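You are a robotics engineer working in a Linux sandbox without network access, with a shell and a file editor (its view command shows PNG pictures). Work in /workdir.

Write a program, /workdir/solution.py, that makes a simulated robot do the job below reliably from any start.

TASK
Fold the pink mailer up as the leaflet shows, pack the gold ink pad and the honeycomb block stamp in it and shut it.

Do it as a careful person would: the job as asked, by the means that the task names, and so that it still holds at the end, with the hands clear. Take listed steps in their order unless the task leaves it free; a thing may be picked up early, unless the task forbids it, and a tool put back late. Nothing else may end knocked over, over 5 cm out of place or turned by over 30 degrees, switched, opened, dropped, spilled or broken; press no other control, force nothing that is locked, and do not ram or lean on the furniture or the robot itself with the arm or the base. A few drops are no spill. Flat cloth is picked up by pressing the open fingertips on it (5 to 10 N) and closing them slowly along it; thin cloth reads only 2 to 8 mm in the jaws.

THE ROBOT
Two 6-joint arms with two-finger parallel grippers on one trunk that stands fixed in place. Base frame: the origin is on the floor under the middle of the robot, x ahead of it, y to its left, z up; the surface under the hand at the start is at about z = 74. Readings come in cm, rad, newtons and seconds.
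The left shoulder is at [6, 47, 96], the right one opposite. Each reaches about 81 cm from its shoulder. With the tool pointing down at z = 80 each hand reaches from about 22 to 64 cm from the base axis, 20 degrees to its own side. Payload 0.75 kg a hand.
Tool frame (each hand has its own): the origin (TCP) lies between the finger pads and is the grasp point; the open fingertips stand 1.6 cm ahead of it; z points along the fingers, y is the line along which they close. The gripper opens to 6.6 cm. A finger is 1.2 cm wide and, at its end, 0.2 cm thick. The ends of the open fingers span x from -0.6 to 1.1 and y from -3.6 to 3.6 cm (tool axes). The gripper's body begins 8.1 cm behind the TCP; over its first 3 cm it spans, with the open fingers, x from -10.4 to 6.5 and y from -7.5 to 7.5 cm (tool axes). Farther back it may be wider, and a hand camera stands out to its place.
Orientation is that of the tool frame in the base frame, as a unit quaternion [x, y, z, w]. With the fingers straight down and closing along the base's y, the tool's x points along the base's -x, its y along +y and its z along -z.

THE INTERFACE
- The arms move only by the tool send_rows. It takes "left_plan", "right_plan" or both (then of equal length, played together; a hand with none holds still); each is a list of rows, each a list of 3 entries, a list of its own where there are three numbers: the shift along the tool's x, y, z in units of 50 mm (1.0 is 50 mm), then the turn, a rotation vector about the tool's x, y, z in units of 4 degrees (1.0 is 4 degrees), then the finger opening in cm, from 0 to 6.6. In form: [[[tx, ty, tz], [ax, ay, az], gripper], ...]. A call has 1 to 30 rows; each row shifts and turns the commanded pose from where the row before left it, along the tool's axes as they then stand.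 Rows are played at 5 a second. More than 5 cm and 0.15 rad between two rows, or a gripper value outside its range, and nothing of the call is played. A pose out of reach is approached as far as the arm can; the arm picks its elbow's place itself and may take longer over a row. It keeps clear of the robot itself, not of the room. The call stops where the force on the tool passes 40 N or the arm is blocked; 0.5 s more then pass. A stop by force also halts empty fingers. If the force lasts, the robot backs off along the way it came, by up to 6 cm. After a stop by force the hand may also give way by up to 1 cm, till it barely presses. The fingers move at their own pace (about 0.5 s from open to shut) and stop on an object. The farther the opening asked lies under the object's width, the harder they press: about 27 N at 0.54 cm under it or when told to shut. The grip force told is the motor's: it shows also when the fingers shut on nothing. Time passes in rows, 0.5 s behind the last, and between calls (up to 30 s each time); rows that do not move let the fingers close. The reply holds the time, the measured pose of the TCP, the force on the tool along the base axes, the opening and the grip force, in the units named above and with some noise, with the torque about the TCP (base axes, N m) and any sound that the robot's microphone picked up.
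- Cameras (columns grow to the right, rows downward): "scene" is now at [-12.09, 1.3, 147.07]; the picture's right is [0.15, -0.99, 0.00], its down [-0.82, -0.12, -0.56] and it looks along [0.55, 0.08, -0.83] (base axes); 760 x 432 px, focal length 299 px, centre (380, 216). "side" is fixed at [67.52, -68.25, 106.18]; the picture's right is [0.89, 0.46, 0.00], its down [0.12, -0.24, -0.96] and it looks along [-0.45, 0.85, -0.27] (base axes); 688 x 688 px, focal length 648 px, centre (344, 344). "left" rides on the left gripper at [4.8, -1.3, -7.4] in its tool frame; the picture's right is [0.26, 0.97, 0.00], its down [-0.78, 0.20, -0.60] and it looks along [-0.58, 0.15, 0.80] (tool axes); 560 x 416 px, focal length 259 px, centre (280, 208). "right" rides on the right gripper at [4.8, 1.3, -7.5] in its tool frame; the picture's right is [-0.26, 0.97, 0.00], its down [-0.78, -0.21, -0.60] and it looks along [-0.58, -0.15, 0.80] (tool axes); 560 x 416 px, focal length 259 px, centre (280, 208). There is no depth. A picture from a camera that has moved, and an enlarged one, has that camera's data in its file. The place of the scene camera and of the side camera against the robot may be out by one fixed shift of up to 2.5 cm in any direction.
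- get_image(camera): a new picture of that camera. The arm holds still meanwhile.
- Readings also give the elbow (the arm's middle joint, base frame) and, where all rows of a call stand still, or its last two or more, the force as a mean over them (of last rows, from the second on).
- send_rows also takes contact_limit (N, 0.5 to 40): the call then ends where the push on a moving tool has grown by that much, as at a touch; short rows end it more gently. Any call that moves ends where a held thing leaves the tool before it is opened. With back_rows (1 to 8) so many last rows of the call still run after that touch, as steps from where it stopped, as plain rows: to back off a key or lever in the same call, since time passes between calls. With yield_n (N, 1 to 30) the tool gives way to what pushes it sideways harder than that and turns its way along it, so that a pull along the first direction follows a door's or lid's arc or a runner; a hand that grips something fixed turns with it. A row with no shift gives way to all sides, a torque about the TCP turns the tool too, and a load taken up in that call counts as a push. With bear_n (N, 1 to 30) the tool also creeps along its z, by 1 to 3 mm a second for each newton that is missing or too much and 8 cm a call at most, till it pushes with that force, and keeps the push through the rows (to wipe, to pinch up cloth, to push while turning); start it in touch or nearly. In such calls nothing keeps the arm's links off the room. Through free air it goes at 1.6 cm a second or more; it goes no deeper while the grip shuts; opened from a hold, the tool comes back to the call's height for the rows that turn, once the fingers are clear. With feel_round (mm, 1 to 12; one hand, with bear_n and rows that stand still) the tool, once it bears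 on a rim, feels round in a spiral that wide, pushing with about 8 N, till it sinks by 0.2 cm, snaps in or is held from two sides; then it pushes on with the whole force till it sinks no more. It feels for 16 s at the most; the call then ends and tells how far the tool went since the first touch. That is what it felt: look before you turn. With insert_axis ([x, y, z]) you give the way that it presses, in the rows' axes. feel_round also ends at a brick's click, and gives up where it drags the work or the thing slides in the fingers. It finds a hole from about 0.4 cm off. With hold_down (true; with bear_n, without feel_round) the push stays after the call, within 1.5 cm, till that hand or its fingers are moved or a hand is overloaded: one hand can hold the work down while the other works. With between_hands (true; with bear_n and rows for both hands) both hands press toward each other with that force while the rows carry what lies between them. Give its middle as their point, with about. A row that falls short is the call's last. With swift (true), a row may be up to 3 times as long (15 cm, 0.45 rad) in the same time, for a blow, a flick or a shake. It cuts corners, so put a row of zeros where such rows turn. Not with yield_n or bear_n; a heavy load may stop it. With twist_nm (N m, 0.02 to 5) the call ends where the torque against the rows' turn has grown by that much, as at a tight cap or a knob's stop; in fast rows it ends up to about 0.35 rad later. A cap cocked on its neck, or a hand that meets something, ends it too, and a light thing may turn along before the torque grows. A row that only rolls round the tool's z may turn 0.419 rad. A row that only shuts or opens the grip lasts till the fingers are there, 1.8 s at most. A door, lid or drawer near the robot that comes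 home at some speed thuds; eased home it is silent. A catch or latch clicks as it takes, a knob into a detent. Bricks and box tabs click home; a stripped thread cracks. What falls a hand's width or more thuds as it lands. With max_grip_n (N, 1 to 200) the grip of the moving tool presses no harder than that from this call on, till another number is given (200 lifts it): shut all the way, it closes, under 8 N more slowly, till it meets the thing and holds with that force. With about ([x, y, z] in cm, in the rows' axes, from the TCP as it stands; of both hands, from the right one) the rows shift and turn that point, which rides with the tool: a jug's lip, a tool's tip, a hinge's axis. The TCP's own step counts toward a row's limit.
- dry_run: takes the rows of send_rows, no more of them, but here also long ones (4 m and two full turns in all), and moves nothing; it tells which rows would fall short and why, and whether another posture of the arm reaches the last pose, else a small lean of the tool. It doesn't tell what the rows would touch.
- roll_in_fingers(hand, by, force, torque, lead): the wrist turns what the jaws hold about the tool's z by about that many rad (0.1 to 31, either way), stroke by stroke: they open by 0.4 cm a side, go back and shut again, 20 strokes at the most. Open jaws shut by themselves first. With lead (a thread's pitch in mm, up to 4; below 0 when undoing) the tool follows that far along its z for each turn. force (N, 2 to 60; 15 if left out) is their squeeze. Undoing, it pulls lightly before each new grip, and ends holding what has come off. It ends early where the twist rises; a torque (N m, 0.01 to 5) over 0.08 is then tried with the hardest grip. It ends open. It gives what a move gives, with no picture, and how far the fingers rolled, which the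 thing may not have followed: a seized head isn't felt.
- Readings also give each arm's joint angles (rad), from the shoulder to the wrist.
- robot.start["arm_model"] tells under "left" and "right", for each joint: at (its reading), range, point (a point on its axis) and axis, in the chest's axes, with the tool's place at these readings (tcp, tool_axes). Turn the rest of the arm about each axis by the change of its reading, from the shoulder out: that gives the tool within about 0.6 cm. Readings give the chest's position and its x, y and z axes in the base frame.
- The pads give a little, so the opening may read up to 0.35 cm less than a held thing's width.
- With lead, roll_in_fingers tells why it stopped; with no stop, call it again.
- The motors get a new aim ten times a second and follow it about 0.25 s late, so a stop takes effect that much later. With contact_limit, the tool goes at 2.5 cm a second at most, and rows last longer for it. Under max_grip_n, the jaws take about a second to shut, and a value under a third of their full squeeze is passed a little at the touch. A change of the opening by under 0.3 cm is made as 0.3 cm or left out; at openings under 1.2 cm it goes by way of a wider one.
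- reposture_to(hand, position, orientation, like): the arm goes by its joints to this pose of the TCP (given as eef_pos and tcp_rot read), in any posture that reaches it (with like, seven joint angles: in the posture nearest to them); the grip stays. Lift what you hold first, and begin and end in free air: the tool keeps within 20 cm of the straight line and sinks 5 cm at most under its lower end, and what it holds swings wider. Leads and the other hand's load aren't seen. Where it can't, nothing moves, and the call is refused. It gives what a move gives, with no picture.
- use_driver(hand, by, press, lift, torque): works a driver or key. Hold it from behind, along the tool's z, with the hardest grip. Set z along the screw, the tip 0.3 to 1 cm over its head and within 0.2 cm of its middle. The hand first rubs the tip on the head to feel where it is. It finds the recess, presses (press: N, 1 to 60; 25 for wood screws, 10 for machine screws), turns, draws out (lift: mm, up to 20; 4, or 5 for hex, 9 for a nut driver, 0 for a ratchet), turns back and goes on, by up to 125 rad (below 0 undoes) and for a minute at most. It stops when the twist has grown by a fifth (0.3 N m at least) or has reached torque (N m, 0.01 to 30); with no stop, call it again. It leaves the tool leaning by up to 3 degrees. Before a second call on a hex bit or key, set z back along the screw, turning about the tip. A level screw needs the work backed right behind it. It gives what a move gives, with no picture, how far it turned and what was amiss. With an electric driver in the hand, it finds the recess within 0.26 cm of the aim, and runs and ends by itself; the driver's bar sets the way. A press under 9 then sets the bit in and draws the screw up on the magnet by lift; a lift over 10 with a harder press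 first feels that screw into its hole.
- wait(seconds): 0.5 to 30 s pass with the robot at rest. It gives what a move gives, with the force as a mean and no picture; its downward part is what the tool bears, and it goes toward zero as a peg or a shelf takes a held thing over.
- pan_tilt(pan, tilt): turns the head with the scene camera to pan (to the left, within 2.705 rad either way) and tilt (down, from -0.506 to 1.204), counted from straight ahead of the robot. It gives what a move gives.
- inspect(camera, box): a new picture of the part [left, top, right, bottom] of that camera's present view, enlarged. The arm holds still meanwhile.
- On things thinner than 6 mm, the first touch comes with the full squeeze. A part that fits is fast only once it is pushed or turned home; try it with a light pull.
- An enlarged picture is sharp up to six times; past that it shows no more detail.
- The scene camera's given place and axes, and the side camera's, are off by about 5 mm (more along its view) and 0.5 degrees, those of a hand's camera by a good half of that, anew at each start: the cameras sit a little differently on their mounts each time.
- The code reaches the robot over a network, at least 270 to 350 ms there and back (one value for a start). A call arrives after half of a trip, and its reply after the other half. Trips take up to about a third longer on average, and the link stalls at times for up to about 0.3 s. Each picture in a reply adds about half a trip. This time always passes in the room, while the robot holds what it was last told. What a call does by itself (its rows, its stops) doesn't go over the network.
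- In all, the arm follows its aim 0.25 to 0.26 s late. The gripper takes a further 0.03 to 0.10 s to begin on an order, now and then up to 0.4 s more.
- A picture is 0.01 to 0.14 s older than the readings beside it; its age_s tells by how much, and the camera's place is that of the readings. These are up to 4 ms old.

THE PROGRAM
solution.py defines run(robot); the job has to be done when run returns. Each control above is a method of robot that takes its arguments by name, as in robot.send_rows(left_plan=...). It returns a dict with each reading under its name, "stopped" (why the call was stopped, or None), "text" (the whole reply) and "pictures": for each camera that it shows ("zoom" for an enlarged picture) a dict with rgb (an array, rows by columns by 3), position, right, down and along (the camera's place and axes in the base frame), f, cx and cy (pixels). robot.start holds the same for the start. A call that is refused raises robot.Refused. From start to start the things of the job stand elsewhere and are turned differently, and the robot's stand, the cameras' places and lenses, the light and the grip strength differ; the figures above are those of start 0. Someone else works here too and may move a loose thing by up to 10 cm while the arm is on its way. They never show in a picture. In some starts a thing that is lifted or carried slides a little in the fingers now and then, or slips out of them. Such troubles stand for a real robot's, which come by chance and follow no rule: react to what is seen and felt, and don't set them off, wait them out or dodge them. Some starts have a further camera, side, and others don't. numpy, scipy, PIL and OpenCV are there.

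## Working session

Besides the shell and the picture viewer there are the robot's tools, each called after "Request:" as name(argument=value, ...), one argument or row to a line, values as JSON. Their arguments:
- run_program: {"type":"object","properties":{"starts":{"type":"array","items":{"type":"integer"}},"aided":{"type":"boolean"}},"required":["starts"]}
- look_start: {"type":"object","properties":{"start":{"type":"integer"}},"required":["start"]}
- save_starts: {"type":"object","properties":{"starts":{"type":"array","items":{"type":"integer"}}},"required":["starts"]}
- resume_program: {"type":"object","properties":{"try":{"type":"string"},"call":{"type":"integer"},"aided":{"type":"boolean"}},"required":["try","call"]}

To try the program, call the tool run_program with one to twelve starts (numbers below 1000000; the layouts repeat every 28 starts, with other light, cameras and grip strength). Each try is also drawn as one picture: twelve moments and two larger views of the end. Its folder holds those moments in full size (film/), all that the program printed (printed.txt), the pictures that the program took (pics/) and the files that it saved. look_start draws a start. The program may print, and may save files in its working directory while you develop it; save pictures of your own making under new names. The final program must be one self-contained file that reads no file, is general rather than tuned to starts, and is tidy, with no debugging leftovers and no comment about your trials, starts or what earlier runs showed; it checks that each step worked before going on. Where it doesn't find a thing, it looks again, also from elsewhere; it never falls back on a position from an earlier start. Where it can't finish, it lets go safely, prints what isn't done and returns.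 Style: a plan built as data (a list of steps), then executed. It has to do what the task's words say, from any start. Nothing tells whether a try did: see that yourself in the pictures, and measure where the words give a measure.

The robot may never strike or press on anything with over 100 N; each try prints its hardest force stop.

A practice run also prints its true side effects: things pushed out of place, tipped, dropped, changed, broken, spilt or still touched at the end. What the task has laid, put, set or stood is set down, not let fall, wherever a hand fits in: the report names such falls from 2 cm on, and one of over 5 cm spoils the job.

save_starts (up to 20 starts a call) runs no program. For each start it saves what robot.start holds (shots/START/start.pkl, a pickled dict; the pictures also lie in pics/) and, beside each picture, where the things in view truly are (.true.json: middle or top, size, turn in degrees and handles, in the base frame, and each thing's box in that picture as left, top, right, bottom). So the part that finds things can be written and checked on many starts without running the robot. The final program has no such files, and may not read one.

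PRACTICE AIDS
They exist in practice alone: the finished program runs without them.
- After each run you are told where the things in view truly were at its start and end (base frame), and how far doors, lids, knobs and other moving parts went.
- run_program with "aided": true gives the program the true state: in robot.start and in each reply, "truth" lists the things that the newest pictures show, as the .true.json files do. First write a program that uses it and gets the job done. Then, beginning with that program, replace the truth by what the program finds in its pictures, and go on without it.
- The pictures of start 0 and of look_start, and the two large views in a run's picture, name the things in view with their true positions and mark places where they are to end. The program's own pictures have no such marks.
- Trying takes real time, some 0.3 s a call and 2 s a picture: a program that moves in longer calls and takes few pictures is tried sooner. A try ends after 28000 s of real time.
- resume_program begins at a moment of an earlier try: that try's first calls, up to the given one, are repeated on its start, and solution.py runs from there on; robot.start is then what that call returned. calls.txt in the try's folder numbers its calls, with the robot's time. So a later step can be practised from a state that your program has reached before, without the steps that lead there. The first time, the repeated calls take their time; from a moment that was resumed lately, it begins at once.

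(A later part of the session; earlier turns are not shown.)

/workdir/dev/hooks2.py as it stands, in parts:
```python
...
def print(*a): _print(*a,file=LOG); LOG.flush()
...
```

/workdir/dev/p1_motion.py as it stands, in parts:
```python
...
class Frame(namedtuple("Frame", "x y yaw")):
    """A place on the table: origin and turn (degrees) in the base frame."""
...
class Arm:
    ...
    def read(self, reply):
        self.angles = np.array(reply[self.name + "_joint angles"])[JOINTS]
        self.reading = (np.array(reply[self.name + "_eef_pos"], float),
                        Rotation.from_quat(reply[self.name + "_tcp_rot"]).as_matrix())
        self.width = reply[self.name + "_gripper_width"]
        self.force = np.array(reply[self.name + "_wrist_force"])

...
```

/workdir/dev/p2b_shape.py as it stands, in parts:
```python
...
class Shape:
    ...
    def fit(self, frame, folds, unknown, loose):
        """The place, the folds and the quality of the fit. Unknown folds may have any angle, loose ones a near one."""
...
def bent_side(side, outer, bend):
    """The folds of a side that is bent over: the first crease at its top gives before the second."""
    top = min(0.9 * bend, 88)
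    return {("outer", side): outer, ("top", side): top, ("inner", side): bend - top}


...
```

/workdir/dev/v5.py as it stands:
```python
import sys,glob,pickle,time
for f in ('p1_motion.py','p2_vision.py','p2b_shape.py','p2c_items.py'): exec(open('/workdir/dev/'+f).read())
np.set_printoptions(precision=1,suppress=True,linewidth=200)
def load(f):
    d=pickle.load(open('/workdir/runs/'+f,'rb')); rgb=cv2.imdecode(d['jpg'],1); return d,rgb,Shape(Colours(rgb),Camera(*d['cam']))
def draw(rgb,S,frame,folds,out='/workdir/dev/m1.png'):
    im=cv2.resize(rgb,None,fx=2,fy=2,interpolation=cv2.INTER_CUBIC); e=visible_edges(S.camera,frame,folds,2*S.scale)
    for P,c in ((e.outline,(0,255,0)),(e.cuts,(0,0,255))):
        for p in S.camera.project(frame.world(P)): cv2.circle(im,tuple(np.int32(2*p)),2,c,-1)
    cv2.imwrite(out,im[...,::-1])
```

```bash
cd /workdir/dev; cat p2b_shape.py; cat hooks2.py; cat s.sh; cat build.sh; cat v6.py
```

```text
# ---------------------------------------------------------------- the folded mailer in a picture

PANELS = [None] + list(FLAPS)
GRID = 0.05                       # cell size of the map of the flat blank
GRID_CORNER = np.array([-25.0, -15.0])


def panel_tables():
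    """A map of the flat blank with each panel's number, and points along the panels' rims."""
    numbers = np.full((1000, 1000), 255, np.uint8)
    rims = []
    for number, name in enumerate(PANELS):
        polygon = FLAPS[name][3] if name else BOTTOM
        if cv2.contourArea(np.float32(polygon), True) < 0:
            polygon = polygon[::-1]
        cv2.fillPoly(numbers, [np.int32(np.round((polygon - GRID_CORNER) / GRID))[:, ::-1]], number)
        points, outward = rim_points([polygon], 0.6)
        cut = np.ones(len(points), bool)
        for flap, (parent, point, direction, _) in FLAPS.items():
            if name in (flap, parent):
                cut &= np.abs((points - point) @ direction[::-1]) > 0.01
        rims.append((np.full(len(points), number), lifted(points, CARD / 2), lifted(outward, 0), cut))
    return (numbers, *map(np.concatenate, zip(*rims)))


PANEL_MAP, EDGE_PANEL, EDGE_POINT, EDGE_OUTWARD, EDGE_CUT = panel_tables()

# The panels' rims that a camera should see: points of the outline against the room with the way out across it in
# the picture, and points of cut edges that show in front of other panels; all with weights.
Edges = namedtuple("Edges", "outline across outline_weight cuts cut_weight")


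def visible_edges(camera, frame, folds, reach):
    """The edges of a mailer with these folds; `reach` is how many pixels to either side have to be clear."""
    axes, shifts = map(np.array, zip(*hinged(folds).values()))
    eye, view = frame.local(camera.position), frame.axes.T @ camera.axes
    eyes = np.einsum("pij,pi->pj", axes, eye - shifts).astype(np.float32)

    def depths(rays):
        """How far along each ray each panel is met (infinite where it is not)."""
        rays = np.float32(rays) @ np.float32(axes)
        far = (CARD / 2 - eyes[:, 2:]) / (rays[..., 2] + 1e-9)
        cells = np.clip((eyes[:, None, :2] + far[..., None] * rays[..., :2] - GRID_CORNER) / GRID, 0, 999).astype(int)
        return np.where(PANEL_MAP[cells[..., 0], cells[..., 1]] == np.arange(len(PANELS))[:, None], far, np.inf)

    turns = axes[EDGE_PANEL]
    points = np.einsum("nij,nj->ni", turns, EDGE_POINT) + shifts[EDGE_PANEL]
    outward, normal = np.einsum("nij,nj->ni", turns, EDGE_OUTWARD), turns[:, :, 2]
    rays = points - eye
    distance = np.linalg.norm(rays, axis=1)
    rays /= distance[:, None]
    seen = depths(rays).min(0) > distance - 0.12
    points, outward, normal, rays, cut = (values[seen] for values in (points, outward, normal, rays, EDGE_CUT))
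    across = np.cross(np.cross(normal, outward), rays)
    length = np.linalg.norm(across, axis=1)
    across *= (np.sign((across * outward).sum(1)) / (length + 1e-9))[:, None]
    step = across * max(reach / camera.f, 0.003)
    inner, outer = (np.isfinite(depths(rays + way * step)).any(0) for way in (-1, 1))
    surface = np.where(cut[:, None], -np.sign((normal * rays).sum(1))[:, None] * normal, across) * CARD / 2
    facing = -(outward * rays).sum(1)
    on_outline, dashed = inner & ~outer, cut & (facing > 0.3) & (points[:, 2] > 0.5)
    return Edges((points + surface)[on_outline], (across @ view[:, :2])[on_outline],
                 (length * np.where(cut, 1, 0.5))[on_outline], points[dashed], (length * np.minimum(1.5 * facing, 1))[dashed])


class Shape:
    """Fits the mailer's place and folds to a picture taken from about that distance."""

    def __init__(self, colours, camera, distance=90.0):
        self.camera = camera
        self.scale = camera.f / distance / 10       # pixels to a millimetre at the mailer
        self.votes = np.float32(colours.pink) - (~colours.pink & (colours.light > 0.55 * colours.table_light))
        size = 2 * int(2.5 * self.scale) + 3
        green = np.log(colours.rgb[..., 1:].min(-1).astype(np.float32) + 20)
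        lines = cv2.morphologyEx(green, cv2.MORPH_TOPHAT, cv2.getStructuringElement(cv2.MORPH_ELLIPSE, (size, size)))
        dashes = cv2.GaussianBlur(np.clip(lines * 4 - 0.4, 0, 1), (0, 0), 1.5 * self.scale)
        self.dashes = (np.minimum(5 * dashes, 2) - 1) * cv2.GaussianBlur(np.abs(self.votes), (0, 0), 3 * self.scale)
        self.blurred = {}

    def agreement(self, edges, frame, blur):
        """How well edges at a place agree with the picture, blurred by so many millimetres."""
        reach = blur * self.scale
        if blur not in self.blurred:
            self.blurred[blur] = cv2.GaussianBlur(self.votes, (0, 0), reach)
        pixels = self.camera.project(frame.world(edges.outline))
        inside, outside = (sample(self.blurred[blur], pixels + way * reach * edges.across) for way in (-1, 1))
        total = np.minimum(inside, -outside) @ edges.outline_weight
        if blur < 4:
            total += 0.7 * sample(self.dashes, self.camera.project(frame.world(edges.cuts))) @ edges.cut_weight
        return total

    def score(self, frame, folds, blur):
        return self.agreement(visible_edges(self.camera, frame, folds, blur * self.scale), frame, blur)

    def place(self, frame, folds, blurs):
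        """The best place near a given one."""
        for blur in blurs:
            edges = visible_edges(self.camera, frame, folds, blur * self.scale)
            simplex = frame + np.vstack([np.zeros(3), np.diag([0.1, 0.1, 0.4])]) * blur
            frame = Frame(*minimize(lambda place: -self.agreement(edges, Frame(*place), blur), frame, method="Nelder-Mead",
                                    options={"initial_simplex": simplex, "xatol": 0.02, "fatol": 0.1}).x)
        return frame

    def best(self, frame, folds, choices, blur, doubt=np.inf):
        """The best of several changes to the folds; with a doubt (degrees), large changes count against."""
        def merit(choice):
            return (self.score(frame, {**folds, **choice}, blur)
                    - sum((angle - folds[name]) ** 2 for name, angle in choice.items()) / doubt ** 2)

        return {**folds, **max(choices, key=merit)}

    def search(self, frame, folds):
        """The best place on a coarse grid round a given one."""
        edges = visible_edges(self.camera, frame, folds, 10 * self.scale)
        places = [Frame(*place) for place in frame + np.mgrid[-10.5:11:1.5, -10.5:11:1.5, -24:25:6].reshape(3, -1).T]
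        return max(places, key=lambda place: self.agreement(edges, place, 10))

    def refine(self, frame, folds, unknown, loose):
        frame = self.place(frame, folds, (10, 5))
        for blur in (3, 1.5):
            for name in unknown:
                folds = self.best(frame, folds, fold_choices(name, unknown), 3)
            for name in springy_flaps(folds):
                if name in loose or name in unknown:
                    changes = np.arange(-4, 5) * blur * fineness(name)
                    folds = self.best(frame, folds, [{name: folds[name] + change} for change in changes], blur, 6)
            frame = self.place(frame, folds, (blur,))
        edges = visible_edges(self.camera, frame, folds, 2 * self.scale)
        return frame, folds, self.agreement(edges, frame, 2) / (edges.outline_weight.sum() + 1)

    def fit(self, frame, folds, unknown, loose):
        """The place, the folds and the quality of the fit. Unknown folds may have any angle, loose ones a near one."""
        near, elsewhere = self.refine(frame, folds, unknown, loose), self.search(frame, folds)
        if apart(elsewhere, near[0]) > 2.5:
            far = self.refine(elsewhere, folds, unknown, loose)
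            if far[2] > near[2] + 0.05:
                return far
        return near


def fold_choices(name, unknown):
    """The angles that a flap may rest at, together with the flaps that hang on it."""
    if name[0] == "outer":
        return [bent_side(name[1], outer, bend) for outer in range(0, 71, 5)
                for bend in (0, 12, 25, 40, 55, 70, 90, 110)] + [{}]
    if name[0] in ("top", "inner"):
        return [{}]
    if name == "lid":
        return [{name: angle, "tuck": tuck} for angle in range(0, 91, 3) for tuck in (57, 90)]
    if (f"{name} ear", 1) in unknown:
        return [{name: angle, (f"{name} ear", 1): ear} for angle in np.arange(0, 91, 4 * fineness(name)) for ear in (5, 22, 40)]
    return [{name: angle} for angle in np.arange(0, 115, 3 * fineness(name))]


def fineness(name):
    """How much finer than usual a fold's angle has to be sought, because a long flap hangs on it."""
    return {"back": 0.4, "lid": 0.5}.get(name, 1.0)


def bent_side(side, outer, bend):
    """The folds of a side that is bent over: the first crease at its top gives before the second."""
    top = min(0.9 * bend, 88)
    return {("outer", side): outer, ("top", side): top, ("inner", side): bend - top}


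def locked_side(side):
    return {("outer", side): 90, ("top", side): 81, ("inner", side): 99}


def is_locked(folds, side):
    return folds["inner", side] > 94


def springy_flaps(folds):
    """The flaps that have been folded and may since have moved a little."""
    def free(name):
        if isinstance(name, str):
            return True
        return name[0] == "wing" or name[0] != "inner" and not is_locked(folds, name[1])

    return [name for name in FLAPS if folds[name] > 5 and free(name)]


# ---------------------------------------------------------------- dev hooks
import pickle, base64, zlib, traceback, sys, time
np.set_printoptions(precision=2, suppress=True, linewidth=200)
KEY={'front wall':'front','back wall':'back','lid':'lid','tuck flap':'tuck'}
for _s,_n in ((-1,'left'),(1,'right')):
    for _k,_v in {'front ear':'front ear','back ear':'back ear','outer wall':'outer','wall top':'top','inner wall':'inner','lid wing':'wing'}.items(): KEY[_n+' '+_k]=(_v,_s)
N=lambda k:{'front':'F','back':'B'}.get(k,k) if isinstance(k,str) else 'LR'[k[1]>0]+k[0].replace('back ear','be').replace('front ear','fe').replace('outer','out').replace('inner','in')
LOG=open('dev.txt','w'); _print=print; BRIEF=[]
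def print(*a): _print(*a,file=LOG); LOG.flush()
class Spy:
    def __init__(s,robot,calls): s._r=robot; s.start=robot.start; s.Refused=robot.Refused; s.calls=calls; s.truth={}; s.fresh=set(); s.note(robot.start); s.job=None
    def note(s,r):
        if r.get('truth'): s.fresh=set()
        for t in r.get('truth') or []: s.truth[t['name']]=t; s.fresh.add(t['name'])
    def __getattr__(s,n):
        f=getattr(s._r,n)
        def call(**k):
            r=f(**k); s.calls+=1; s.note(r)
            if n=='send_rows':
                known=('t:','chest','head','stops so')+tuple(h+k for h in ('left_','right_') for k in ('eef','tcp','wrist','gripper','joint','elbow'))+('left joints allow','right joints allow')
                extra=[l for l in r['text'].split('\n') if not l.startswith(known) and 'joints allow' not in l and 'mean force' not in l]
                if extra: print('  ![%d]'%s.calls,' / '.join(extra)[:260])
            return r
        return call
def tframe(j):
    T=j.robot.truth; m=T['pink mailer']; yaw=m['yaw']
    ps={'left outer wall':(-9.32,0),'right outer wall':(9.32,0),'front wall':(0,-5.9),'back wall':(0,5.9)}
    A=[(ps[k],T['pink mailer '+k]['pivot'][:2]) for k in ps if 'pink mailer '+k in j.robot.fresh]+[((0,0),m['centre'][:2])]
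    a=np.array([x[0] for x in A],float); b=np.array([x[1] for x in A])
    if len(A)>2:
        a0,b0=a-a.mean(0),b-b.mean(0); y=np.degrees(np.arctan2((a0[:,0]*b0[:,1]-a0[:,1]*b0[:,0]).sum(),(a0*b0).sum())); yaw=np.clip(y,yaw-.5,yaw+.5)
    return Frame(*(b-a@about('z',yaw)[:2,:2].T).mean(0),yaw)
def tfolds(j): return {KEY[n[12:]]:t['now'] for n,t in j.robot.truth.items() if n[12:] in KEY and 'now' in t and n in j.robot.fresh}
SHOWN={}
def st(j,tag='',arms=(),finger=0):
    R=j.robot; m=R.truth.get('pink mailer')
    h=' '.join('%s=%d'%(N(k),round(v)) for k,v in tfolds(j).items() if abs(v-SHOWN.get(k,0))>=1.5 and not SHOWN.update({k:v}))
    s=' '.join('%s%s e%s F%s w%.2f'%(a.name[0],np.round(j.frame.local(a.fingertip(finger*a.side)),1),np.round(j.frame.axes.T@(a.pose()[0]-a.aim().position),1),np.round(j.frame.axes.T@a.force).astype(int),a.width) for a in arms)
    print('  %d %s |'%(R.calls,tag),h,'|',m and '%s %s %s %d t%d'%(*m['centre'],m['yaw'],m['tilt']),s)
_move=Rig.move
def move(rig,paths,*a,**k):
    f=sys._getframe(1)
    while f.f_code.co_name in('go','follow','carry'): f=f.f_back
    try: _move(rig,paths,*a,**k)
    finally:
        if rig.robot.job.frame is not None and f.f_code.co_name!='rise': st(rig.robot.job,f.f_code.co_name,list(paths))
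Rig.move=move
_fit=Shape.fit; LAST={}
def fit(S,frame,folds,unknown,loose):
    t=time.time(); r=_fit(S,frame,folds,unknown,loose); LAST.update(q=r[2],t=time.time()-t,prior=(tuple(frame),dict(folds),unknown,loose),cam=tuple(S.camera)); return r
Shape.fit=fit
_best=Shape.best
def best(S,frame,folds,choices,blur,doubt=np.inf):
    r=_best(S,frame,folds,choices,blur,doubt)
    if len(choices)==16: print('  ! side lid',r['lid'],np.round(np.subtract(frame,JOB.frame),1),[int(S.score(frame,{**folds,**c},blur)) for c in choices[:9]])
    return r
Shape.best=best
_scene=Job.scene
def scene(j,corners):
    r=_scene(j,corners); LAST['rgb']=r[0].rgb; return r
Job.scene=scene
_look=Job.look
def look(j,expected=None,settled=False):
    try: return _look(j,expected,settled)
    finally:
        T=tfolds(j); e=np.subtract(j.frame,tframe(j)) if T else np.zeros(3)
        if getattr(j,'tied',None) is None: j.tied=e; print(' tied',e)
        bad=' '.join('%s %d/%d'%(N(k),j.folds[k],v) for k,v in T.items() if abs(j.folds[k]-v)>5)
        print(' LOOK%s %d q%.2f'%('.' if settled else '',j.robot.calls,LAST['q']),np.round(j.frame,1),'err',np.round(e-j.tied,1),' '.join('%s=%d'%(N(k),j.folds[k]) for k in (expected or {})),'MISFIT '+bad if bad else '')
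        if not settled or expected or apart(e,j.tied)>0.5:
            pickle.dump(dict(jpg=cv2.imencode('.png',LAST['rgb'])[1],cam=LAST['cam'],prior=LAST['prior'],frame=tuple(np.add(tframe(j),j.tied)) if T else tuple(j.frame),folds={**j.folds,**T},fresh=set(T)),open('ob_%04d.pkl'%j.robot.calls,'wb'))
Job.look=look
_match=match_item
def match_item(item,rgb,camera,centre,reach,floor=0.0):
    p,q=_match(item,rgb,camera,centre,reach,floor); t=JOB.robot.truth.get(item.name)
    print(' ITEM',JOB.robot.calls,item.name[:5],'q%.2f'%q,np.round(p,1),'floor %.1f'%floor,t and ('true',t['centre'],t['yaw'],t['tilt'],item.name in JOB.robot.fresh)); return p,q
def plain(o):
    if isinstance(o,Item): return ('@item',o.name)
    if isinstance(o,tuple) and hasattr(o,'_fields'): return ('@nt',type(o).__name__,[plain(x) for x in o])
    if isinstance(o,(list,set)): return type(o)(plain(x) for x in o)
    if isinstance(o,dict): return {plain(k):plain(x) for k,x in o.items()}
    return o
def unplain(o):
    if isinstance(o,tuple) and len(o) and isinstance(o[0],str):
        if o[0]=='@item': return PAD if o[1]==PAD.name else STAMP
        if o[0]=='@nt': return globals()[o[1]](*[unplain(x) for x in o[2]])
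    if isinstance(o,(list,set)): return type(o)(unplain(x) for x in o)
    if isinstance(o,dict): return {unplain(k):unplain(x) for k,x in o.items()}
    return o
def save(j,name):
    d=dict(calls=j.robot.calls,step=name,truth=j.robot.truth,start={k:v for k,v in j.robot.start.items() if k not in('pictures','truth')},
           job=plain({k:v for k,v in vars(j).items() if k not in('robot','rig')}),arms=[dict(vars(a)) for a in j.rig.arms])
    pickle.dump(d,open('st_%d.pkl'%j.robot.calls,'wb'))
_attempt=attempt
def attempt(job,step):
    save(job,step.name); print('STEP',job.robot.calls,step.name)
    if BRIEF and BRIEF[-1][0]==step.name: BRIEF[-1][1]+=1
    else: BRIEF.append([step.name,1])
    _attempt(job,step)
    if not step.done(): print('NOT DONE',step.name)
def snap(j,q=(0,0,4),half=16,cam='scene'):
    c=j.overview if cam=='scene' else j.side_cam; p=j.frame.world(q); u,v=c.project(p); hw=half*c.f/((p-c.position)@c.axes[:,2]); W,H=2*c.centre; hh=hw*H/W
    j.robot.inspect(camera=cam,box=[max(0,int(u-hw)),max(0,int(v-hh)),min(int(W),int(u+hw)),min(int(H),int(v+hh))])
UNTIL=FROM=None; experiment=None
def run(robot):
    global JOB
    d=pickle.loads(zlib.decompress(base64.b64decode(STATE))) if STATE else None
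    R=Spy(robot,d['calls'] if d else 0)
    if d: R.start=d['start']; R.truth={**d['truth'],**R.truth}
    JOB=j=Job(R); R.job=j
    if d:
        for a,v in zip(j.rig.arms,d['arms']): vars(a).update(v)
        vars(j).update(unplain(d['job']))
    elif 'side' in robot.start['pictures']: j.side_cam=Camera.of(robot.start['pictures']['side'])
    plan=make_plan(j); names=[s.name for s in plan]
    if not experiment: plan=plan[names.index(FROM or d['step']) if d else 0:names.index(UNTIL)+1 if UNTIL else None]
    try:
        left=experiment(j) if experiment else execute(j,plan)
        _print('UNDONE: '+left[0].name if left else 'ALL DONE','| repeated:',[b for b in BRIEF if b[1]>1])
    except Exception: _print(traceback.format_exc()[-700:]); print(traceback.format_exc())
#!/bin/bash
# s.sh RUNDIR [from-call [to-call]] : summary (steps+looks) or detail
python3 - "$@" <<'P'
import sys,re
L=open('/workdir/runs/%s/dev.txt'%sys.argv[1]).read().split('\n')
def mis(l):
    a,_,b=l.partition('MISFIT'); m=[x for x in re.findall(r'(\w+) (-?\d+)/(-?\d+)',b) if abs(int(x[1])-int(x[2]))>11]
    return a.strip()+(' MIS '+' '.join('%s %s/%s'%x for x in m) if m else '')
def sq(l): return re.sub(r' +',' ',l).replace('[ ','[').replace(' ]',']').replace('. ',' ').replace('.]',']').replace('-0 ','0 ').strip()
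if len(sys.argv)==2:
    out=[]
    for l in L:
        if l.startswith('STEP'): out.append([re.sub(r' the| over and lock it| out of the way| mailer to x =| gold ink| honeycomb block','',l[5:]),'',''])
        elif l.startswith(' LOOK '):
            m=re.match(r' LOOK \d+ (q\S+) (\[.*?\]) err (\[.*?\])(.*)',mis(l).join([' ',''])); e=[float(x) for x in m[3][1:-1].split()]
            out[-1][1]=(m[2] if 'slide' in out[-1][0] or 'shut' in out[-1][0] else '')+(' ERR'+m[3] if max(abs(e[0]),abs(e[1]),abs(e[2])/3)>.35 else '')+re.sub(r' [LR](top|in)=[0-3]\b','',m[4])+(' '+m[1] if float(m[1][1:])<.15 else '')
        elif l.startswith(('Could','Cannot','Trace')): out[-1][2]+=' !'+l.split(': ',1)[-1][:90]
        elif l.startswith('NOT'): out[-1][2]+=' NOT'
        elif l.startswith('  !'): out[-1][2]+=' '+l[3:80]
    print(' | '.join(sq(' '.join(o)) for o in out))
else:
    a=int(sys.argv[2]); b=int(sys.argv[3]) if len(sys.argv)>3 else 1e9; c=0
    for l in L:
        m=re.search(r'\d+',l)
        if m and not l.startswith(('NOT','Could','Cannot')): c=int(m[0])
        if a<=c<=b: print(sq(mis(l))[:230])
P
#!/bin/bash
# build.sh [extra.py|-] [RUNDIR/st_N.pkl]   (dev build)   |   build.sh final
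cd /workdir/dev
P="p1_motion.py p2_vision.py p2b_shape.py p2c_items.py p3_job.py p4_plan.py"
if [ "$1" = final ]; then cat $P > ../solution.py; python3 -m py_compile ../solution.py; exit; fi
X=$1; [ "$X" = - ] && X=
cat $P hooks2.py $X > ../solution.py
if [ -n "$2" ]; then python3 -c "
import zlib,base64,pickle,sys
b=open('/workdir/runs/$2','rb').read(); print('STATE=%r'%base64.b64encode(zlib.compress(b)).decode()); d=pickle.loads(b); print('resume at call',d['calls'],d['step'],file=sys.stderr)" >> ../solution.py; else echo "STATE=None" >> ../solution.py; fi
python3 -m py_compile ../solution.py
# v6.py 'glob' : refit saved looks, report errors against truth
exec(open('/workdir/dev/v5.py').read())
from multiprocessing import Pool
N=lambda k:{'front':'F','back':'B'}.get(k,k) if isinstance(k,str) else 'LR'[k[1]>0]+k[0].replace('back ear','be').replace('front ear','fe').replace('outer','out').replace('inner','in')
def one(f):
    f=f[len('/workdir/runs/'):]; d,rgb,S=load(f)
    if 'prior' not in d: return None
    fr,fo,un,lo=d['prior']; t=time.time(); frame,folds,q=S.fit(Frame(*fr),fo,un,lo); t=time.time()-t
    e=np.subtract(frame,d['frame']); T=d['folds']; E={k:folds[k]-T[k] for k in d['fresh'] if (k in un or k in lo) and k[0] not in('top','inner')}
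    for s in (1,-1):
        if ('outer',s) in E and ('top',s) in d['fresh'] and ('inner',s) in d['fresh']: E['bend',s]=folds['top',s]+folds['inner',s]-T['top',s]-T['inner',s]
    return f,q,e,E,t,T
if __name__=='__main__':
    fs=sorted(f for g in sys.argv[1].split(',') for f in glob.glob('/workdir/runs/'+g+'/ob_*.pkl'))
    R=[r for r in Pool(2).map(one,fs) if r]
    for f,q,e,E,t,T in R:
        bad=' '.join('%s %+d'%(N(k),v) for k,v in E.items() if abs(v)>(12 if k[0]=='bend' else 7))
        if bad or q<.15 or apart(e,0*e)>.5: print(f[:-4],'q%.2f'%q,e,bad)
    print(len(R),'looks; q min/median',min(r[1] for r in R).round(2),np.median([r[1] for r in R]).round(2),'frame rms',np.sqrt(np.mean([r[2]**2 for r in R],0)).round(2).tolist(),'time %.1f'%np.mean([r[4] for r in R]))
    K={}
    for r in R:
        for k,v in r[3].items(): K.setdefault(N(k),[]).append(v)
    print(' '.join('%s %+.1f/%.1f'%(k,np.median(v),np.median(np.abs(v))) for k,v in K.items()))
```

```bash
cd /workdir/dev; cat p1_motion.py
```

```text
import re
from collections import namedtuple
from functools import partial

import cv2
import numpy as np
from scipy.ndimage import map_coordinates
from scipy.optimize import least_squares, minimize
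from scipy.spatial.transform import Rotation

TABLE = 74.0                    # height of the table top (all lengths in cm)
TIP = 1.6                       # fingertips ahead of the TCP
OPEN = 6.6                      # widest opening of a gripper
UP = np.array([0.0, 0.0, 1.0])
JOINTS = [0, 1, 3, 4, 5, 6]     # the six moving joints among the seven that are read
JOINT_LAG = np.radians([0.28, 0.45, 0.5, 0.4, 0.3, 0.4])        # how far friction holds a joint back
JOINT_STIFFNESS = np.array([160.0, 260.0, 180.0, 40.0, 40.0, 15.0])  # N m per rad


class Failed(Exception):
    """A step did not get its result."""


# ---------------------------------------------------------------- geometry

def turn(vector):
    """Rotation matrix of a rotation vector (rad)."""
    return cv2.Rodrigues(np.asarray(vector, float))[0]


def turn_vector(matrix):
    return Rotation.from_matrix(matrix).as_rotvec()


def about(axis, degrees):
    return turn(np.eye(3)["xyz".index(axis)] * np.radians(degrees))


def polar(radius, degrees):
    return radius * np.cos(np.radians(degrees)), radius * np.sin(np.radians(degrees))


def pointing(azimuth, tilt, roll=0.0):
    """Tool axes with the fingers leaning from straight down toward an azimuth; at roll 0 they close level."""
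    return about("z", azimuth) @ about("y", 180 - tilt) @ about("z", roll)


class Frame(namedtuple("Frame", "x y yaw")):
    """A place on the table: origin and turn (degrees) in the base frame."""

    @property
    def axes(self):
        return about("z", self.yaw)

    def world(self, points):
        return np.asarray(points, float) @ self.axes.T + [self.x, self.y, TABLE]

    def local(self, points):
        return (np.asarray(points, float) - [self.x, self.y, TABLE]) @ self.axes


def apart(a, b):
    """How far two places differ (cm), a degree counting as 0.4 cm."""
    return np.linalg.norm(np.subtract(a, b) * (1, 1, 0.4))


def between(a, b):
    """Places from one to another, a few cm apart."""
    return [Frame(*place) for place in np.linspace(a, b, int(np.linalg.norm(np.subtract(b, a) * (1, 1, 0.2)) / 3) + 2)]


# Where a hand is to be: TCP, tool axes, opening, and the force (N) that it is to put on what it touches.
Goal = namedtuple("Goal", "position axes opening push")


def goal(frame, point, axes, opening=0.0, finger=0, push=(0, 0, 0)):
    """The goal that puts a fingertip (-1, +1, or 0 for midway between the two) on a point of a frame."""
    axes = frame.axes @ axes
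    return Goal(frame.world(point) - axes @ [0, finger * opening / 2, TIP], axes, opening,
                frame.axes @ np.asarray(push, float))


# ---------------------------------------------------------------- arms

class Arm:
    """One arm's kinematics. True joint angles are the read ones plus `offset`."""

    def __init__(self, name, start):
        model = start["arm_model"][name]
        chest = np.array(start["chest position"])
        self.name = name
        self.side = 1 if name == "right" else -1
        self.rest = np.array(model["at"])[JOINTS]
        self.limits = np.array(model["range"])[JOINTS] + [0.06, -0.06]
        self.points = np.array(model["point"])[JOINTS] + chest
        self.joint_axes = np.array([a / np.linalg.norm(a) for a in np.array(model["axis"])[JOINTS]])
        self.tcp = np.array(model["tcp"]) + chest
        self.tool = Rotation.from_matrix(np.array(model["tool_axes"]).T).as_matrix()
        self.offset = np.zeros(6)
        self.mount = np.zeros(6)
        self.read(start)
        self.opening = float(np.clip(self.width, 0, OPEN))
        self.restart()

    def read(self, reply):
        self.angles = np.array(reply[self.name + "_joint angles"])[JOINTS]
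        self.reading = (np.array(reply[self.name + "_eef_pos"], float),
                        Rotation.from_quat(reply[self.name + "_tcp_rot"]).as_matrix())
        self.width = reply[self.name + "_gripper_width"]
        self.force = np.array(reply[self.name + "_wrist_force"])

    def restart(self):
        """Go on from where the arm is, as the robot does after a stop."""
        self.command = self.reading
        self.target = self.angles + self.offset
        self.lead = np.zeros(6)
        self.push = np.zeros(3)

    def forward(self, angles):
        """TCP, tool axes and Jacobian."""
        axes, shift, points, lines = np.eye(3), np.zeros(3), [], []
        for point, axis, change in zip(self.points, self.joint_axes, angles - self.rest):
            points.append(axes @ point + shift)
            lines.append(axes @ axis)
            step = turn(lines[-1] * change)
            axes, shift = step @ axes, step @ (shift - points[-1]) + points[-1]
        tcp, lines = axes @ self.tcp + shift, np.array(lines)
        return tcp, axes @ self.tool, np.vstack([np.cross(lines, tcp - points).T, lines.T])

    def inverse(self, position, axes, angles):
        """Joint angles near the given ones for a pose, and how far they miss it (cm; a rad counts as 2 cm)."""
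        weight = np.array([1, 1, 1, 12, 12, 12])
        for _ in range(80):
            tcp, tool, jacobian = self.forward(angles)
            error = np.r_[position - tcp, turn_vector(axes @ tool.T)] * weight
            if np.linalg.norm(error) < 0.01:
                break
            jacobian = jacobian * weight[:, None]
            step = np.linalg.solve(jacobian.T @ jacobian + 0.2 * np.eye(6), jacobian.T @ error)
            angles = np.clip(angles + step * min(1, 0.3 / np.abs(step).max()), *self.limits.T)
        return angles, max(np.linalg.norm(error[:3]), np.linalg.norm(error[3:]) / 6)

    def posture(self, aim):
        """Joint angles for a goal with the wrist bent the usual way, or None if it is out of reach."""
        heading = np.arctan2(*(aim.position - self.points[0])[1::-1]) * self.joint_axes[0, 2]
        for roll in (0, -2, 2):
            angles, miss = self.inverse(aim.position, aim.axes, np.array([heading, 0.4, 1.6, 0, 1.0, roll]))
            if miss < 0.05 and angles[4] > 0:
                return angles
        return None

    def reaches(self, goals):
        """Whether the arm can go through these goals in one posture."""
        angles = self.posture(goals[0])
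        if angles is None:
            return False
        for aim in goals:
            angles, miss = self.inverse(aim.position, aim.axes, angles)
            if miss > 0.05:
                return False
        return True

    def pose(self):
        """The true TCP and tool axes."""
        return self.forward(self.angles + self.offset)[:2]

    def fingertip(self, finger=0):
        position, axes = self.pose()
        return position + axes @ [0, finger * self.width / 2, TIP]

    def aim(self):
        """The goal that the hand was last given."""
        return Goal(*self.forward(self.target)[:2], self.opening, self.push)

    def row(self, angles, opening, push):
        """The row that leads to true joint angles, allowing for joint friction and for a push."""
        change = angles - self.target
        self.lead = np.clip(self.lead + 3 * change, -JOINT_LAG, JOINT_LAG)
        self.target, self.opening, self.push = angles, opening, push
        give = self.forward(angles)[2][:3].T @ push / 100 / JOINT_STIFFNESS
        position, axes, _ = self.forward(angles - self.offset + self.lead + give)
        shift = self.command[1].T @ (position - self.command[0])
        rotation = turn_vector(self.command[1].T @ axes)
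        shift *= min(1, 4.9 / max(np.linalg.norm(shift), 1e-9))
        rotation *= min(1, 0.148 / max(np.linalg.norm(rotation), 1e-9))
        self.command = (self.command[0] + self.command[1] @ shift, self.command[1] @ turn(rotation))
        return [(shift / 5).tolist(), (np.degrees(rotation) / 4).tolist(), float(np.clip(opening, 0, OPEN))]


class Rig:
    """Moves the arms through goals."""

    def __init__(self, robot):
        self.robot = robot
        self.left, self.right = Arm("left", robot.start), Arm("right", robot.start)
        self.arms = (self.left, self.right)
        self.heard = ""

    def arm(self, side):
        return self.right if side > 0 else self.left

    def take(self, reply):
        for arm in self.arms:
            arm.read(reply)
        self.heard += reply["text"]
        return reply

    def play(self, tracks, carrying=False, **options):
        """Play lists of (joint angles, opening, push), one list per arm, all of one length.

        After a stop by force the rest is played with lighter pushes; the third such stop ends it."""
        done, stops, length = 0, 0, len(next(iter(tracks.values())))
        tracks = {arm: tracks.get(arm, [(arm.target, arm.opening, arm.push)] * length) for arm in self.arms}
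        ease = 1.0
        while done < length:
            before = {arm: dict(vars(arm)) for arm in tracks}
            plans = {arm.name + "_plan": [arm.row(angles, opening, ease * push)
                                          for angles, opening, push in track[done:done + 30]]
                     for arm, track in tracks.items()}
            forecast = self.robot.dry_run(**plans)["text"]
            if "short" in forecast or "every row is in reach" not in forecast:
                for arm in tracks:
                    vars(arm).update(before[arm])
                raise Failed(forecast)
            stop = self.take(self.robot.send_rows(**plans, **options))["stopped"]
            if not stop:
                done += 30
                continue
            for arm in tracks:
                arm.restart()
            slipped, row = "left the tool" in stop, re.search(r"row (\d+)", stop)
            stops += 0.25 if slipped else 1
            if carrying or stops > 2 or not row:
                raise Failed(stop)
            done += int(row.group(1)) - 1
            ease *= 1 if slipped else 0.6

    def move(self, paths, speed=8.0, slack=0.6, **options):
        """Take each hand along straight lines through its goals, in step with the other (speed in cm/s)."""
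        last = {arm: arm.aim() for arm in paths}
        angles = {arm: arm.target for arm in paths}
        tracks = {arm: [] for arm in paths}
        for index in range(max(map(len, paths.values()))):
            aims = {arm: path[min(index, len(path) - 1)] for arm, path in paths.items()}
            turns = {arm: turn_vector(last[arm].axes.T @ aims[arm].axes) for arm in paths}
            rows = int(np.ceil(max(max(np.linalg.norm(aims[arm].position - last[arm].position) * 5 / speed,
                                       np.linalg.norm(turns[arm]) / 0.11,
                                       np.linalg.norm(aims[arm].push - last[arm].push) / 5,
                                       abs(aims[arm].opening - last[arm].opening) * 2 / speed, 1)
                                   for arm in paths) - 0.01))
            for arm in paths:
                a, b = last[arm], aims[arm]
                for part in np.arange(1, rows + 1) / rows:
                    angles[arm], miss = arm.inverse(a.position + part * (b.position - a.position),
                                                    a.axes @ turn(part * turns[arm]), angles[arm])
                    if miss > slack:
                        raise Failed(f"the {arm.name} hand cannot reach {np.round(b.position)}")
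                    tracks[arm].append((angles[arm], a.opening + part * (b.opening - a.opening),
                                        a.push + part * (b.push - a.push)))
            last = aims
        self.play(tracks, **options)

    def follow(self, paths, speed):
        """Like move, but goal by goal, each time making up for what a hand missed at the last."""
        trims = {arm: np.zeros(3) for arm in paths}
        for aims in zip(*paths.values()):
            self.move({arm: [aim._replace(position=aim.position + trims[arm])] for arm, aim in zip(paths, aims)}, speed)
            for arm, aim in zip(paths, aims):
                miss = (aim.position - arm.pose()[0]) * [1, 1, aim.push[2] > -5]
                trims[arm] = np.clip(trims[arm] + 0.7 * miss, -1.5, 1.5)

    def swing(self, aims):
        """Take hands through free air to their goals, joint by joint."""
        ends = {arm: arm.posture(aim) for arm, aim in aims.items()}
        rows = 1
        for arm, end in ends.items():
            if end is None:
                raise Failed(f"the {arm.name} hand cannot reach {np.round(aims[arm].position)}")
            for part in np.linspace(0, 1, 5):
                rate = arm.forward(arm.target + part * (end - arm.target))[2] @ (end - arm.target)
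                rows = max(rows, np.linalg.norm(rate[:3]) / 3.5, np.linalg.norm(rate[3:]) / 0.12,
                           np.abs(end - arm.target).max() / 0.15)
        parts = np.linspace(0, 1, int(np.ceil(rows)) + 1)[1:]
        self.play({arm: [(arm.target + part * (end - arm.target), aims[arm].opening, np.zeros(3)) for part in parts]
                   for arm, end in ends.items()})

    def pause(self, seconds=0.5):
        self.take(self.robot.wait(seconds=seconds))
```

```bash
cd /workdir/dev; cat v5.py; ls ../runs | tail -20; for r in 072_start2 072_start4 072_start5 073_start4 070_start3; do grep -n "LOOK .* B=.* F=" ../runs/$r/dev.txt | cut -c1-200 | sed "s/^/$r /"; done
```

```text
import sys,glob,pickle,time
for f in ('p1_motion.py','p2_vision.py','p2b_shape.py','p2c_items.py'): exec(open('/workdir/dev/'+f).read())
np.set_printoptions(precision=1,suppress=True,linewidth=200)
def load(f):
    d=pickle.load(open('/workdir/runs/'+f,'rb')); rgb=cv2.imdecode(d['jpg'],1); return d,rgb,Shape(Colours(rgb),Camera(*d['cam']))
def draw(rgb,S,frame,folds,out='/workdir/dev/m1.png'):
    im=cv2.resize(rgb,None,fx=2,fy=2,interpolation=cv2.INTER_CUBIC); e=visible_edges(S.camera,frame,folds,2*S.scale)
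    for P,c in ((e.outline,(0,255,0)),(e.cuts,(0,0,255))):
        for p in S.camera.project(frame.world(P)): cv2.circle(im,tuple(np.int32(2*p)),2,c,-1)
    cv2.imwrite(out,im[...,::-1])
059_start3
060_start3
061_start3
062_start3
063_start3
064_start3
065_start3
066_start3
067_start3
068_start3
069_start3
070_start3
071_start3
072_start0
072_start1
072_start2
072_start4
072_start5
072_start6
073_start4
072_start2 173: LOOK 480 q0.37 [ 39.3   1.  -93.4] err [ 0.  -0.1  0.1] B=60 F=78 
072_start2 194: LOOK 524 q0.40 [ 39.1   1.2 -93.5] err [ 0.  -0.  -0.1] B=88 F=90 
072_start2 206: LOOK 553 q0.45 [ 38.7   0.9 -93.3] err [ 0.1 -0.   0.2] Rout=90 Rtop=81 Rin=99 B=87 F=87 MISFIT Rbe 84/89 Rfe 79/89
072_start2 257: LOOK 664 q0.40 [ 38.5   1.2 -93. ] err [-0.1 -0.   0.3] Lout=90 Ltop=81 Lin=99 B=87 F=91 MISFIT Rbe 84/89 Rfe 79/89
072_start4 166: LOOK 461 q0.45 [ 39.2   1.4 -90.4] err [ 0.   0.1 -0. ] B=60 F=76 
072_start4 187: LOOK 505 q0.15 [ 38.7   1.7 -91.3] err [-0.3  0.2 -1.1] B=90 F=91 MISFIT F 91/85
072_start4 217: LOOK 572 q0.37 [ 39.    1.5 -90. ] err [ 0.   0.2 -0.3] Rout=45 Rtop=83 Rin=22 B=66 F=76 MISFIT Rtop 83/34 Rin 22/75 Lfe 76/62 Rbe 85/73
072_start4 225: LOOK 584 q0.44 [ 39.1   1.3 -89.7] err [ 0.   0.1 -0. ] B=91 F=84 
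072_start4 267: LOOK 675 q0.29 [ 39.3   0.8 -89.3] err [ 0.1  0.2 -0.5] Rout=40 Rtop=88 Rin=22 B=66 F=76 MISFIT Rfe 78/83 Rtop 88/9 Rin 22/59 Rbe 87/73
072_start4 275: LOOK 687 q0.37 [ 39.7   0.5 -87.8] err [0.1 0.2 0.3] B=91 F=78 
072_start4 277: LOOK 692 q0.21 [ 40.1   0.1 -86.2] err [-0.1  0.3 -0.6] B=64 F=69 MISFIT Rbe 84/73
072_start4 283: LOOK 704 q0.19 [ 41.   -1.1 -83.1] err [ 0.   0.2 -0.6] B=64 F=76 MISFIT Lfe 64/59
072_start4 285: LOOK 709 q0.25 [ 40.8  -1.2 -81.8] err [ 0.   0.1 -0.7] B=63 F=75 
072_start4 291: LOOK 721 q0.34 [ 41.1  -1.5 -81.3] err [0.1 0.2 0.3] B=91 F=78 MISFIT Rbe 73/88
072_start4 293: LOOK 726 q0.20 [ 41.6  -1.9 -78.6] err [-0.   0.2 -0.6] B=63 F=69 
072_start4 296: LOOK 733 q0.26 [ 41.6  -1.9 -78.7] err [-0.1  0.2 -0.7] Rout=35 Rtop=63 Rin=7 B=63 F=69 MISFIT Rtop 63/9 Rin 7/60
072_start5 178: LOOK 489 q0.48 [ 39.3   0.9 -92.1] err [0.  0.1 0.2] B=63 F=76 MISFIT Rwing 0/-8
072_start5 199: LOOK 533 q0.38 [ 39.2   1.1 -92.2] err [0.1 0.1 0.2] B=88 F=85 
072_start5 212: LOOK 564 q0.48 [ 39.6   1.7 -89.4] err [0.2 0.1 0.4] Rout=90 Rtop=81 Rin=99 B=87 F=87 MISFIT Rwing 0/-8 Rfe 76/89
072_start5 261: LOOK 671 q0.48 [ 39.5   1.2 -89.1] err [0.2 0.1 0.4] Lout=90 Ltop=81 Lin=99 B=88 F=88 MISFIT Rwing 0/-8 Rfe 76/89
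073_start4 7: LOOK 505 q0.00 [ 38.4   1.7 -90.7] err [-0.6  0.2 -0.5] B=58 F=73 MISFIT F 73/85 B 58/92 Rbe 73/88
073_start4 10: LOOK 512 q0.42 [ 39.    1.7 -90.7] err [-0.1  0.1 -0.4] Rout=40 Rtop=0 Rin=0 B=64 F=78 
070_start3 49: LOOK 675 q0.53 [ 39.7   2.  -89.1] err [ 0.2 -0.   0.6] Lout=90 Ltop=81 Lin=99 B=88 F=90 MISFIT Rfe 75/89
```

```bash
cd /workdir/dev; cat > t10.py <<'E'
exec(open('/workdir/dev/v5.py').read())
N=lambda k:{'front':'F','back':'B'}.get(k,k) if isinstance(k,str) else 'LR'[k[1]>0]+k[0].replace('back ear','be').replace('front ear','fe').replace('outer','out').replace('inner','in')
fm=lambda f:' '.join('%s=%d'%(N(k),v) for k,v in f.items() if v>3)
for f in ('072_start4/ob_0505','073_start4/ob_0505','072_start2/ob_0524','072_start5/ob_0533','072_start4/ob_0584'):
    d,rgb,S=load(f+'.pkl'); fr,fo,un,lo=d['prior']
    print(f,'TRUE',fm(d['folds']),[N(k) for k in d['fresh']])
    print('  prior',fm(fo))
    ex={'back':88,'front':88,**bent_side(1,30,12)}
    fo={**fo,**ex,('back ear',1):85,('front ear',1):85}
    frame,folds,q=S.fit(Frame(*fr),fo,list(ex),lo)
    print('  fit q%.2f'%q,np.subtract(frame,d['frame']),fm(folds))
    if '073' in f: draw(rgb,S,frame,folds)
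E
python3 t10.py; ./s.sh 072_start4 493 575
```

```text
072_start4/ob_0505 TRUE B=92 F=85 Lbe=78 Lfe=78 Rbe=88 Rfe=80 Rout=45 ['B', 'Rbe', 'Lout', 'F', 'Lbe', 'lid', 'Rfe', 'Lfe', 'Ltop', 'Lin', 'tuck', 'Lwing']
  prior B=88 F=88 Lbe=75 Lfe=76 Rbe=73 Rfe=78 Rout=50
  fit q0.47 [ 0.2  0.1 -0. ] B=92 F=85 Lbe=81 Lfe=84 Rbe=86 Rfe=80 Rout=35 Rtop=10
073_start4/ob_0505 TRUE B=92 F=85 Lbe=79 Lfe=79 Rbe=88 Rfe=79 Rout=50 ['B', 'Rbe', 'Lout', 'Lbe', 'F', 'lid', 'Rfe', 'Lfe', 'Ltop', 'Lin', 'tuck', 'Lwing']
  prior B=88 F=88 Lbe=75 Lfe=76 Rbe=73 Rfe=78 Rout=50
  fit q0.49 [ 0.1  0.1 -0.1] B=91 F=85 Lbe=82 Lfe=81 Rbe=88 Rfe=80 Rout=34 Rtop=6
072_start2/ob_0524 TRUE B=89 F=87 Lbe=76 Lfe=81 Rbe=84 Rfe=80 Rout=31 Rtop=12 ['B', 'Rbe', 'Lout', 'F', 'Lbe', 'lid', 'Rfe', 'Lfe', 'Ltop', 'Lin', 'tuck', 'Lwing']
  prior B=88 F=88 Lbe=73 Lfe=81 Rbe=73 Rfe=75 Rout=45 Rtop=13
  fit q0.40 [ 0. -0. -0.] B=88 F=90 Lbe=78 Lfe=84 Rbe=83 Rfe=80 Rout=30 Rtop=13
072_start5/ob_0533 TRUE B=89 F=83 Lbe=77 Lfe=78 Rbe=85 Rfe=76 Rout=36 ['B', 'Rbe', 'Lout', 'F', 'Lbe', 'lid', 'Rfe', 'Lfe', 'Ltop', 'Lin', 'tuck', 'Lwing']
  prior B=88 F=88 Lbe=73 Lfe=76 Rbe=73 Rfe=76 Rout=46
  fit q0.40 [0.1 0.1 0.3] B=88 F=84 Lbe=78 Lfe=81 Rbe=86 Rfe=77 Rout=35
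072_start4/ob_0584 TRUE B=92 F=83 Lbe=72 Lfe=65 Rbe=88 Rfe=78 Rout=40 Rtop=85 Rin=22 ['B', 'Rbe', 'Lout', 'F', 'Lbe', 'lid', 'Rfe', 'Lfe', 'Ltop', 'Lin', 'tuck', 'Lwing']
  prior B=88 F=88 Lbe=69 Lfe=76 Rbe=85 Rfe=78 Rout=45 Rtop=83 Rin=22
  fit q0.45 [ 0.   0.1 -0. ] B=91 F=84 Lbe=75 Lfe=69 Rbe=86 Rfe=85 Rout=40 Rtop=85 Rin=22
LOOK 493 q0.40 [38.9 1.7 -90.6] err [0 0.1 -0.3] Rout=50 Rtop=0 Rin=0
STEP 493 roll the right side over and lock it
LOOK 496 q0.40 [38.9 1.7 -90.6] err [0 0.1 -0.7]
498 draw_walls_upright | Rbe=73 | 39.3 1.2 74.1 -91 t0 l[-7.5 1 13.2] e[0 0.1 0] F[-2 -5 3] w6.59
500 draw_walls_upright | | 39.3 1.2 74.1 -91 t0 l[-7.5 1 9.4] e[0.1 0.2 0.2] F[-2 -5 4] w6.59
502 draw_walls_upright | | 39.3 1.2 74.1 -91 t0 l[-7.5 0.9 8.1] e[0.1 0.2 0.1] F[-3 -5 4] w6.59
504 draw_walls_upright | Lbe=79 Rfe=80 F=85 B=92 Lfe=79 Rbe=88 | 39.3 1.2 74.1 -91 t0 l[-7.3 0.4 5.7] e[0.3 0.4 0.4] F[-3 -5 17] w0.83
LOOK 505 q0.15 [38.7 1.7 -91.3] err [-0.3 0.2 -1.1] B=90 F=91
509 curl_side | Rout=30 Rtop=15 Rin=14 | 39.4 1.2 74.1 -91 t0 r[20.2 -0.7 7.6] e[0.6 0 0.3] F[9 -7 6] w2.50
511 curl_side | Rfe=90 Rout=90 Rtop=32 Rin=76 Lfe=76 Rbe=90 Rwing=-4 | 39.4 1.2 74.1 -91 t0 r[7.7 -0.4 5] e[0.2 0.3 0.5] F[8 -4 4] w6.59
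![513] stopped in row 5 (right hand): the held thing left the tool; the commanded pose is now the measured one
515 press_tabs_home | Lbe=81 Rtop=30 Rin=132 | 39.5 1.5 74.1 -91 t0 r[8.4 -0.4 3] e[0.2 0.3 0.2] F[5 -3 6] w1.89
517 pinch | Rtop=42 Rin=129 Lfe=74 | 39.5 1.5 74.1 -91 t0 r[8.6 -0.5 3.1] e[-0.2 0.1 -0] F[-11 8 -3] w1.25
519 pinch | Rtop=49 Rin=125 | 39.4 1.5 74.1 -91 t0 r[8.7 -0.5 3.1] e[-0.2 0.1 0] F[-9 5 -2] w1.06
521 pinch | Rtop=54 Rin=124 | 39.4 1.5 74.1 -91 t0 r[8.6 -0.5 3] e[-0.2 0 -0.1] F[-11 8 -2] w1.02
523 pinch | Lbe=78 Rtop=58 Rin=122 | 39.3 1.4 74.1 -92 t0 r[8.9 -0.7 3] e[0 -0.1 -0.1] F[2 -2 7] w0.83
525 pinch | | 39.3 1.4 74.1 -92 t0 r[8.9 -0.8 2.9] e[0.1 -0.2 -0.2] F[5 -4 8] w0.80
527 pinch | Rtop=60 Rin=120 Lfe=73 | 39.3 1.4 74.1 -92 t0 r[9 -0.8 2.9] e[0.1 -0.2 -0.2] F[8 -5 7] w0.90
529 pinch | | 39.3 1.4 74.2 -92 t0 r[9.1 -0.8 2.8] e[0.3 -0.2 -0.3] F[13 -6 10] w1.15
531 pinch | | 39.3 1.4 74.1 -92 t0 r[8.8 -0.8 2.8] e[0 -0.2 0.3] F[-6 2 2] w0.83
533 pinch | | 39.3 1.4 74.1 -92 t0 r[8.9 -0.7 2.7] e[0 -0.1 0.2] F[-6 2 3] w0.90
535 press_tabs_home | | 39.3 1.4 74.1 -92 t0 r[8.8 -0.7 2.7] e[0 -0.1 0.2] F[-5 1 2] w0.93
537 pinch | Lbe=74 Lfe=70 | 39.2 1.1 74.1 -92 t0 r[9.1 -1.3 1.2] e[0.3 -0.6 -1] F[-10 5 10] w0.96
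539 press_tabs_home | | 39.2 1.1 74.1 -92 t0 r[9.2 -1.2 1.2] e[0.3 -0.6 -1] F[-5 1 4] w0.90
541 pinch | Lout=2 | 39.2 1.1 74.3 -92 t1 r[9.2 -1.3 1.5] e[0.3 -0.7 -1] F[6 -4 2] w0.80
543 pinch | Rtop=62 Rin=118 | 39.2 1.1 74.4 -92 t2 r[9.3 -1.2 1.7] e[0.4 -0.6 -0.8] F[8 -6 4] w0.83
545 pinch | Lbe=75 Lout=4 | 39.3 1.1 74.6 -92 t3 r[9.2 -1 2.1] e[0.4 -0.4 -0.4] F[12 -9 8] w0.93
547 pinch | Lbe=73 Lout=1 Rtop=60 Lfe=68 | 39.4 1.1 74.1 -91 t0 r[9.2 -0.9 1.1] e[0.3 -0.3 -0.8] F[-8 5 -5] w0.83
549 pinch | Rin=120 | 39.4 1.1 74.1 -91 t0 r[9.1 -0.9 1.2] e[0.2 -0.3 -0.7] F[-9 5 -5] w0.90
551 press_tabs_home | | 39.4 1.1 74.2 -91 t0 r[9.1 -0.9 1.2] e[0.3 -0.3 -0.6] F[-6 4 -4] w0.93
553 pinch | | 39.4 1.1 74.1 -91 t0 r[9.2 -0.9 0.9] e[0.3 -0.3 -0.6] F[-10 5 14] w0.96
555 press_tabs_home | | 39.4 1.1 74.1 -91 t0 r[9.2 -0.9 0.9] e[0.3 -0.3 -0.7] F[-2 0 5] w0.90
557 pinch | Rin=118 | 39.4 1.1 74.2 -91 t0 r[9.2 -1 1] e[0.4 -0.4 -0.9] F[6 -4 3] w0.80
559 pinch | Rtop=62 | 39.4 1.1 74.3 -92 t1 r[9.3 -1 1.1] e[0.5 -0.4 -0.8] F[8 -4 4] w0.86
561 pinch | Lout=3 | 39.5 1.1 74.5 -91 t3 r[9.2 -0.9 1.6] e[0.4 -0.2 -0.3] F[17 -10 11] w0.96
563 uncurl_side | Lout=1 Rout=88 Rtop=47 F=87 | 39.5 1.1 74.3 -91 t1 r[18.9 -0.9 13.4] e[0 -0.2 -0.2] F[0 -2 -4] w6.40
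565 release_walls | Lbe=69 Rout=48 Rtop=35 F=76 Rin=76 B=67 Lfe=63 | 39.3 1.0 74.1 -90 t0 l[-7.2 -0.2 8.1] e[0 -0.2 -0.6] F[2 4 -7] w3.23
LOOK 572 q0.37 [39 1.5 -90] err [0 0.2 -0.3] Rout=45 Rtop=83 Rin=22 B=66 F=76 MIS Rtop 83/34 Rin 22/75 Lfe 76/62 Rbe 85/73
NOT DONE roll the right side over and lock it
STEP 572 roll the right side over and lock it
LOOK 575 q0.37 [39.1 1.5 -90] err [0.1 0.2 -0.3] MIS Rin 22/75 Lfe 76/62 Rbe 85/73
```

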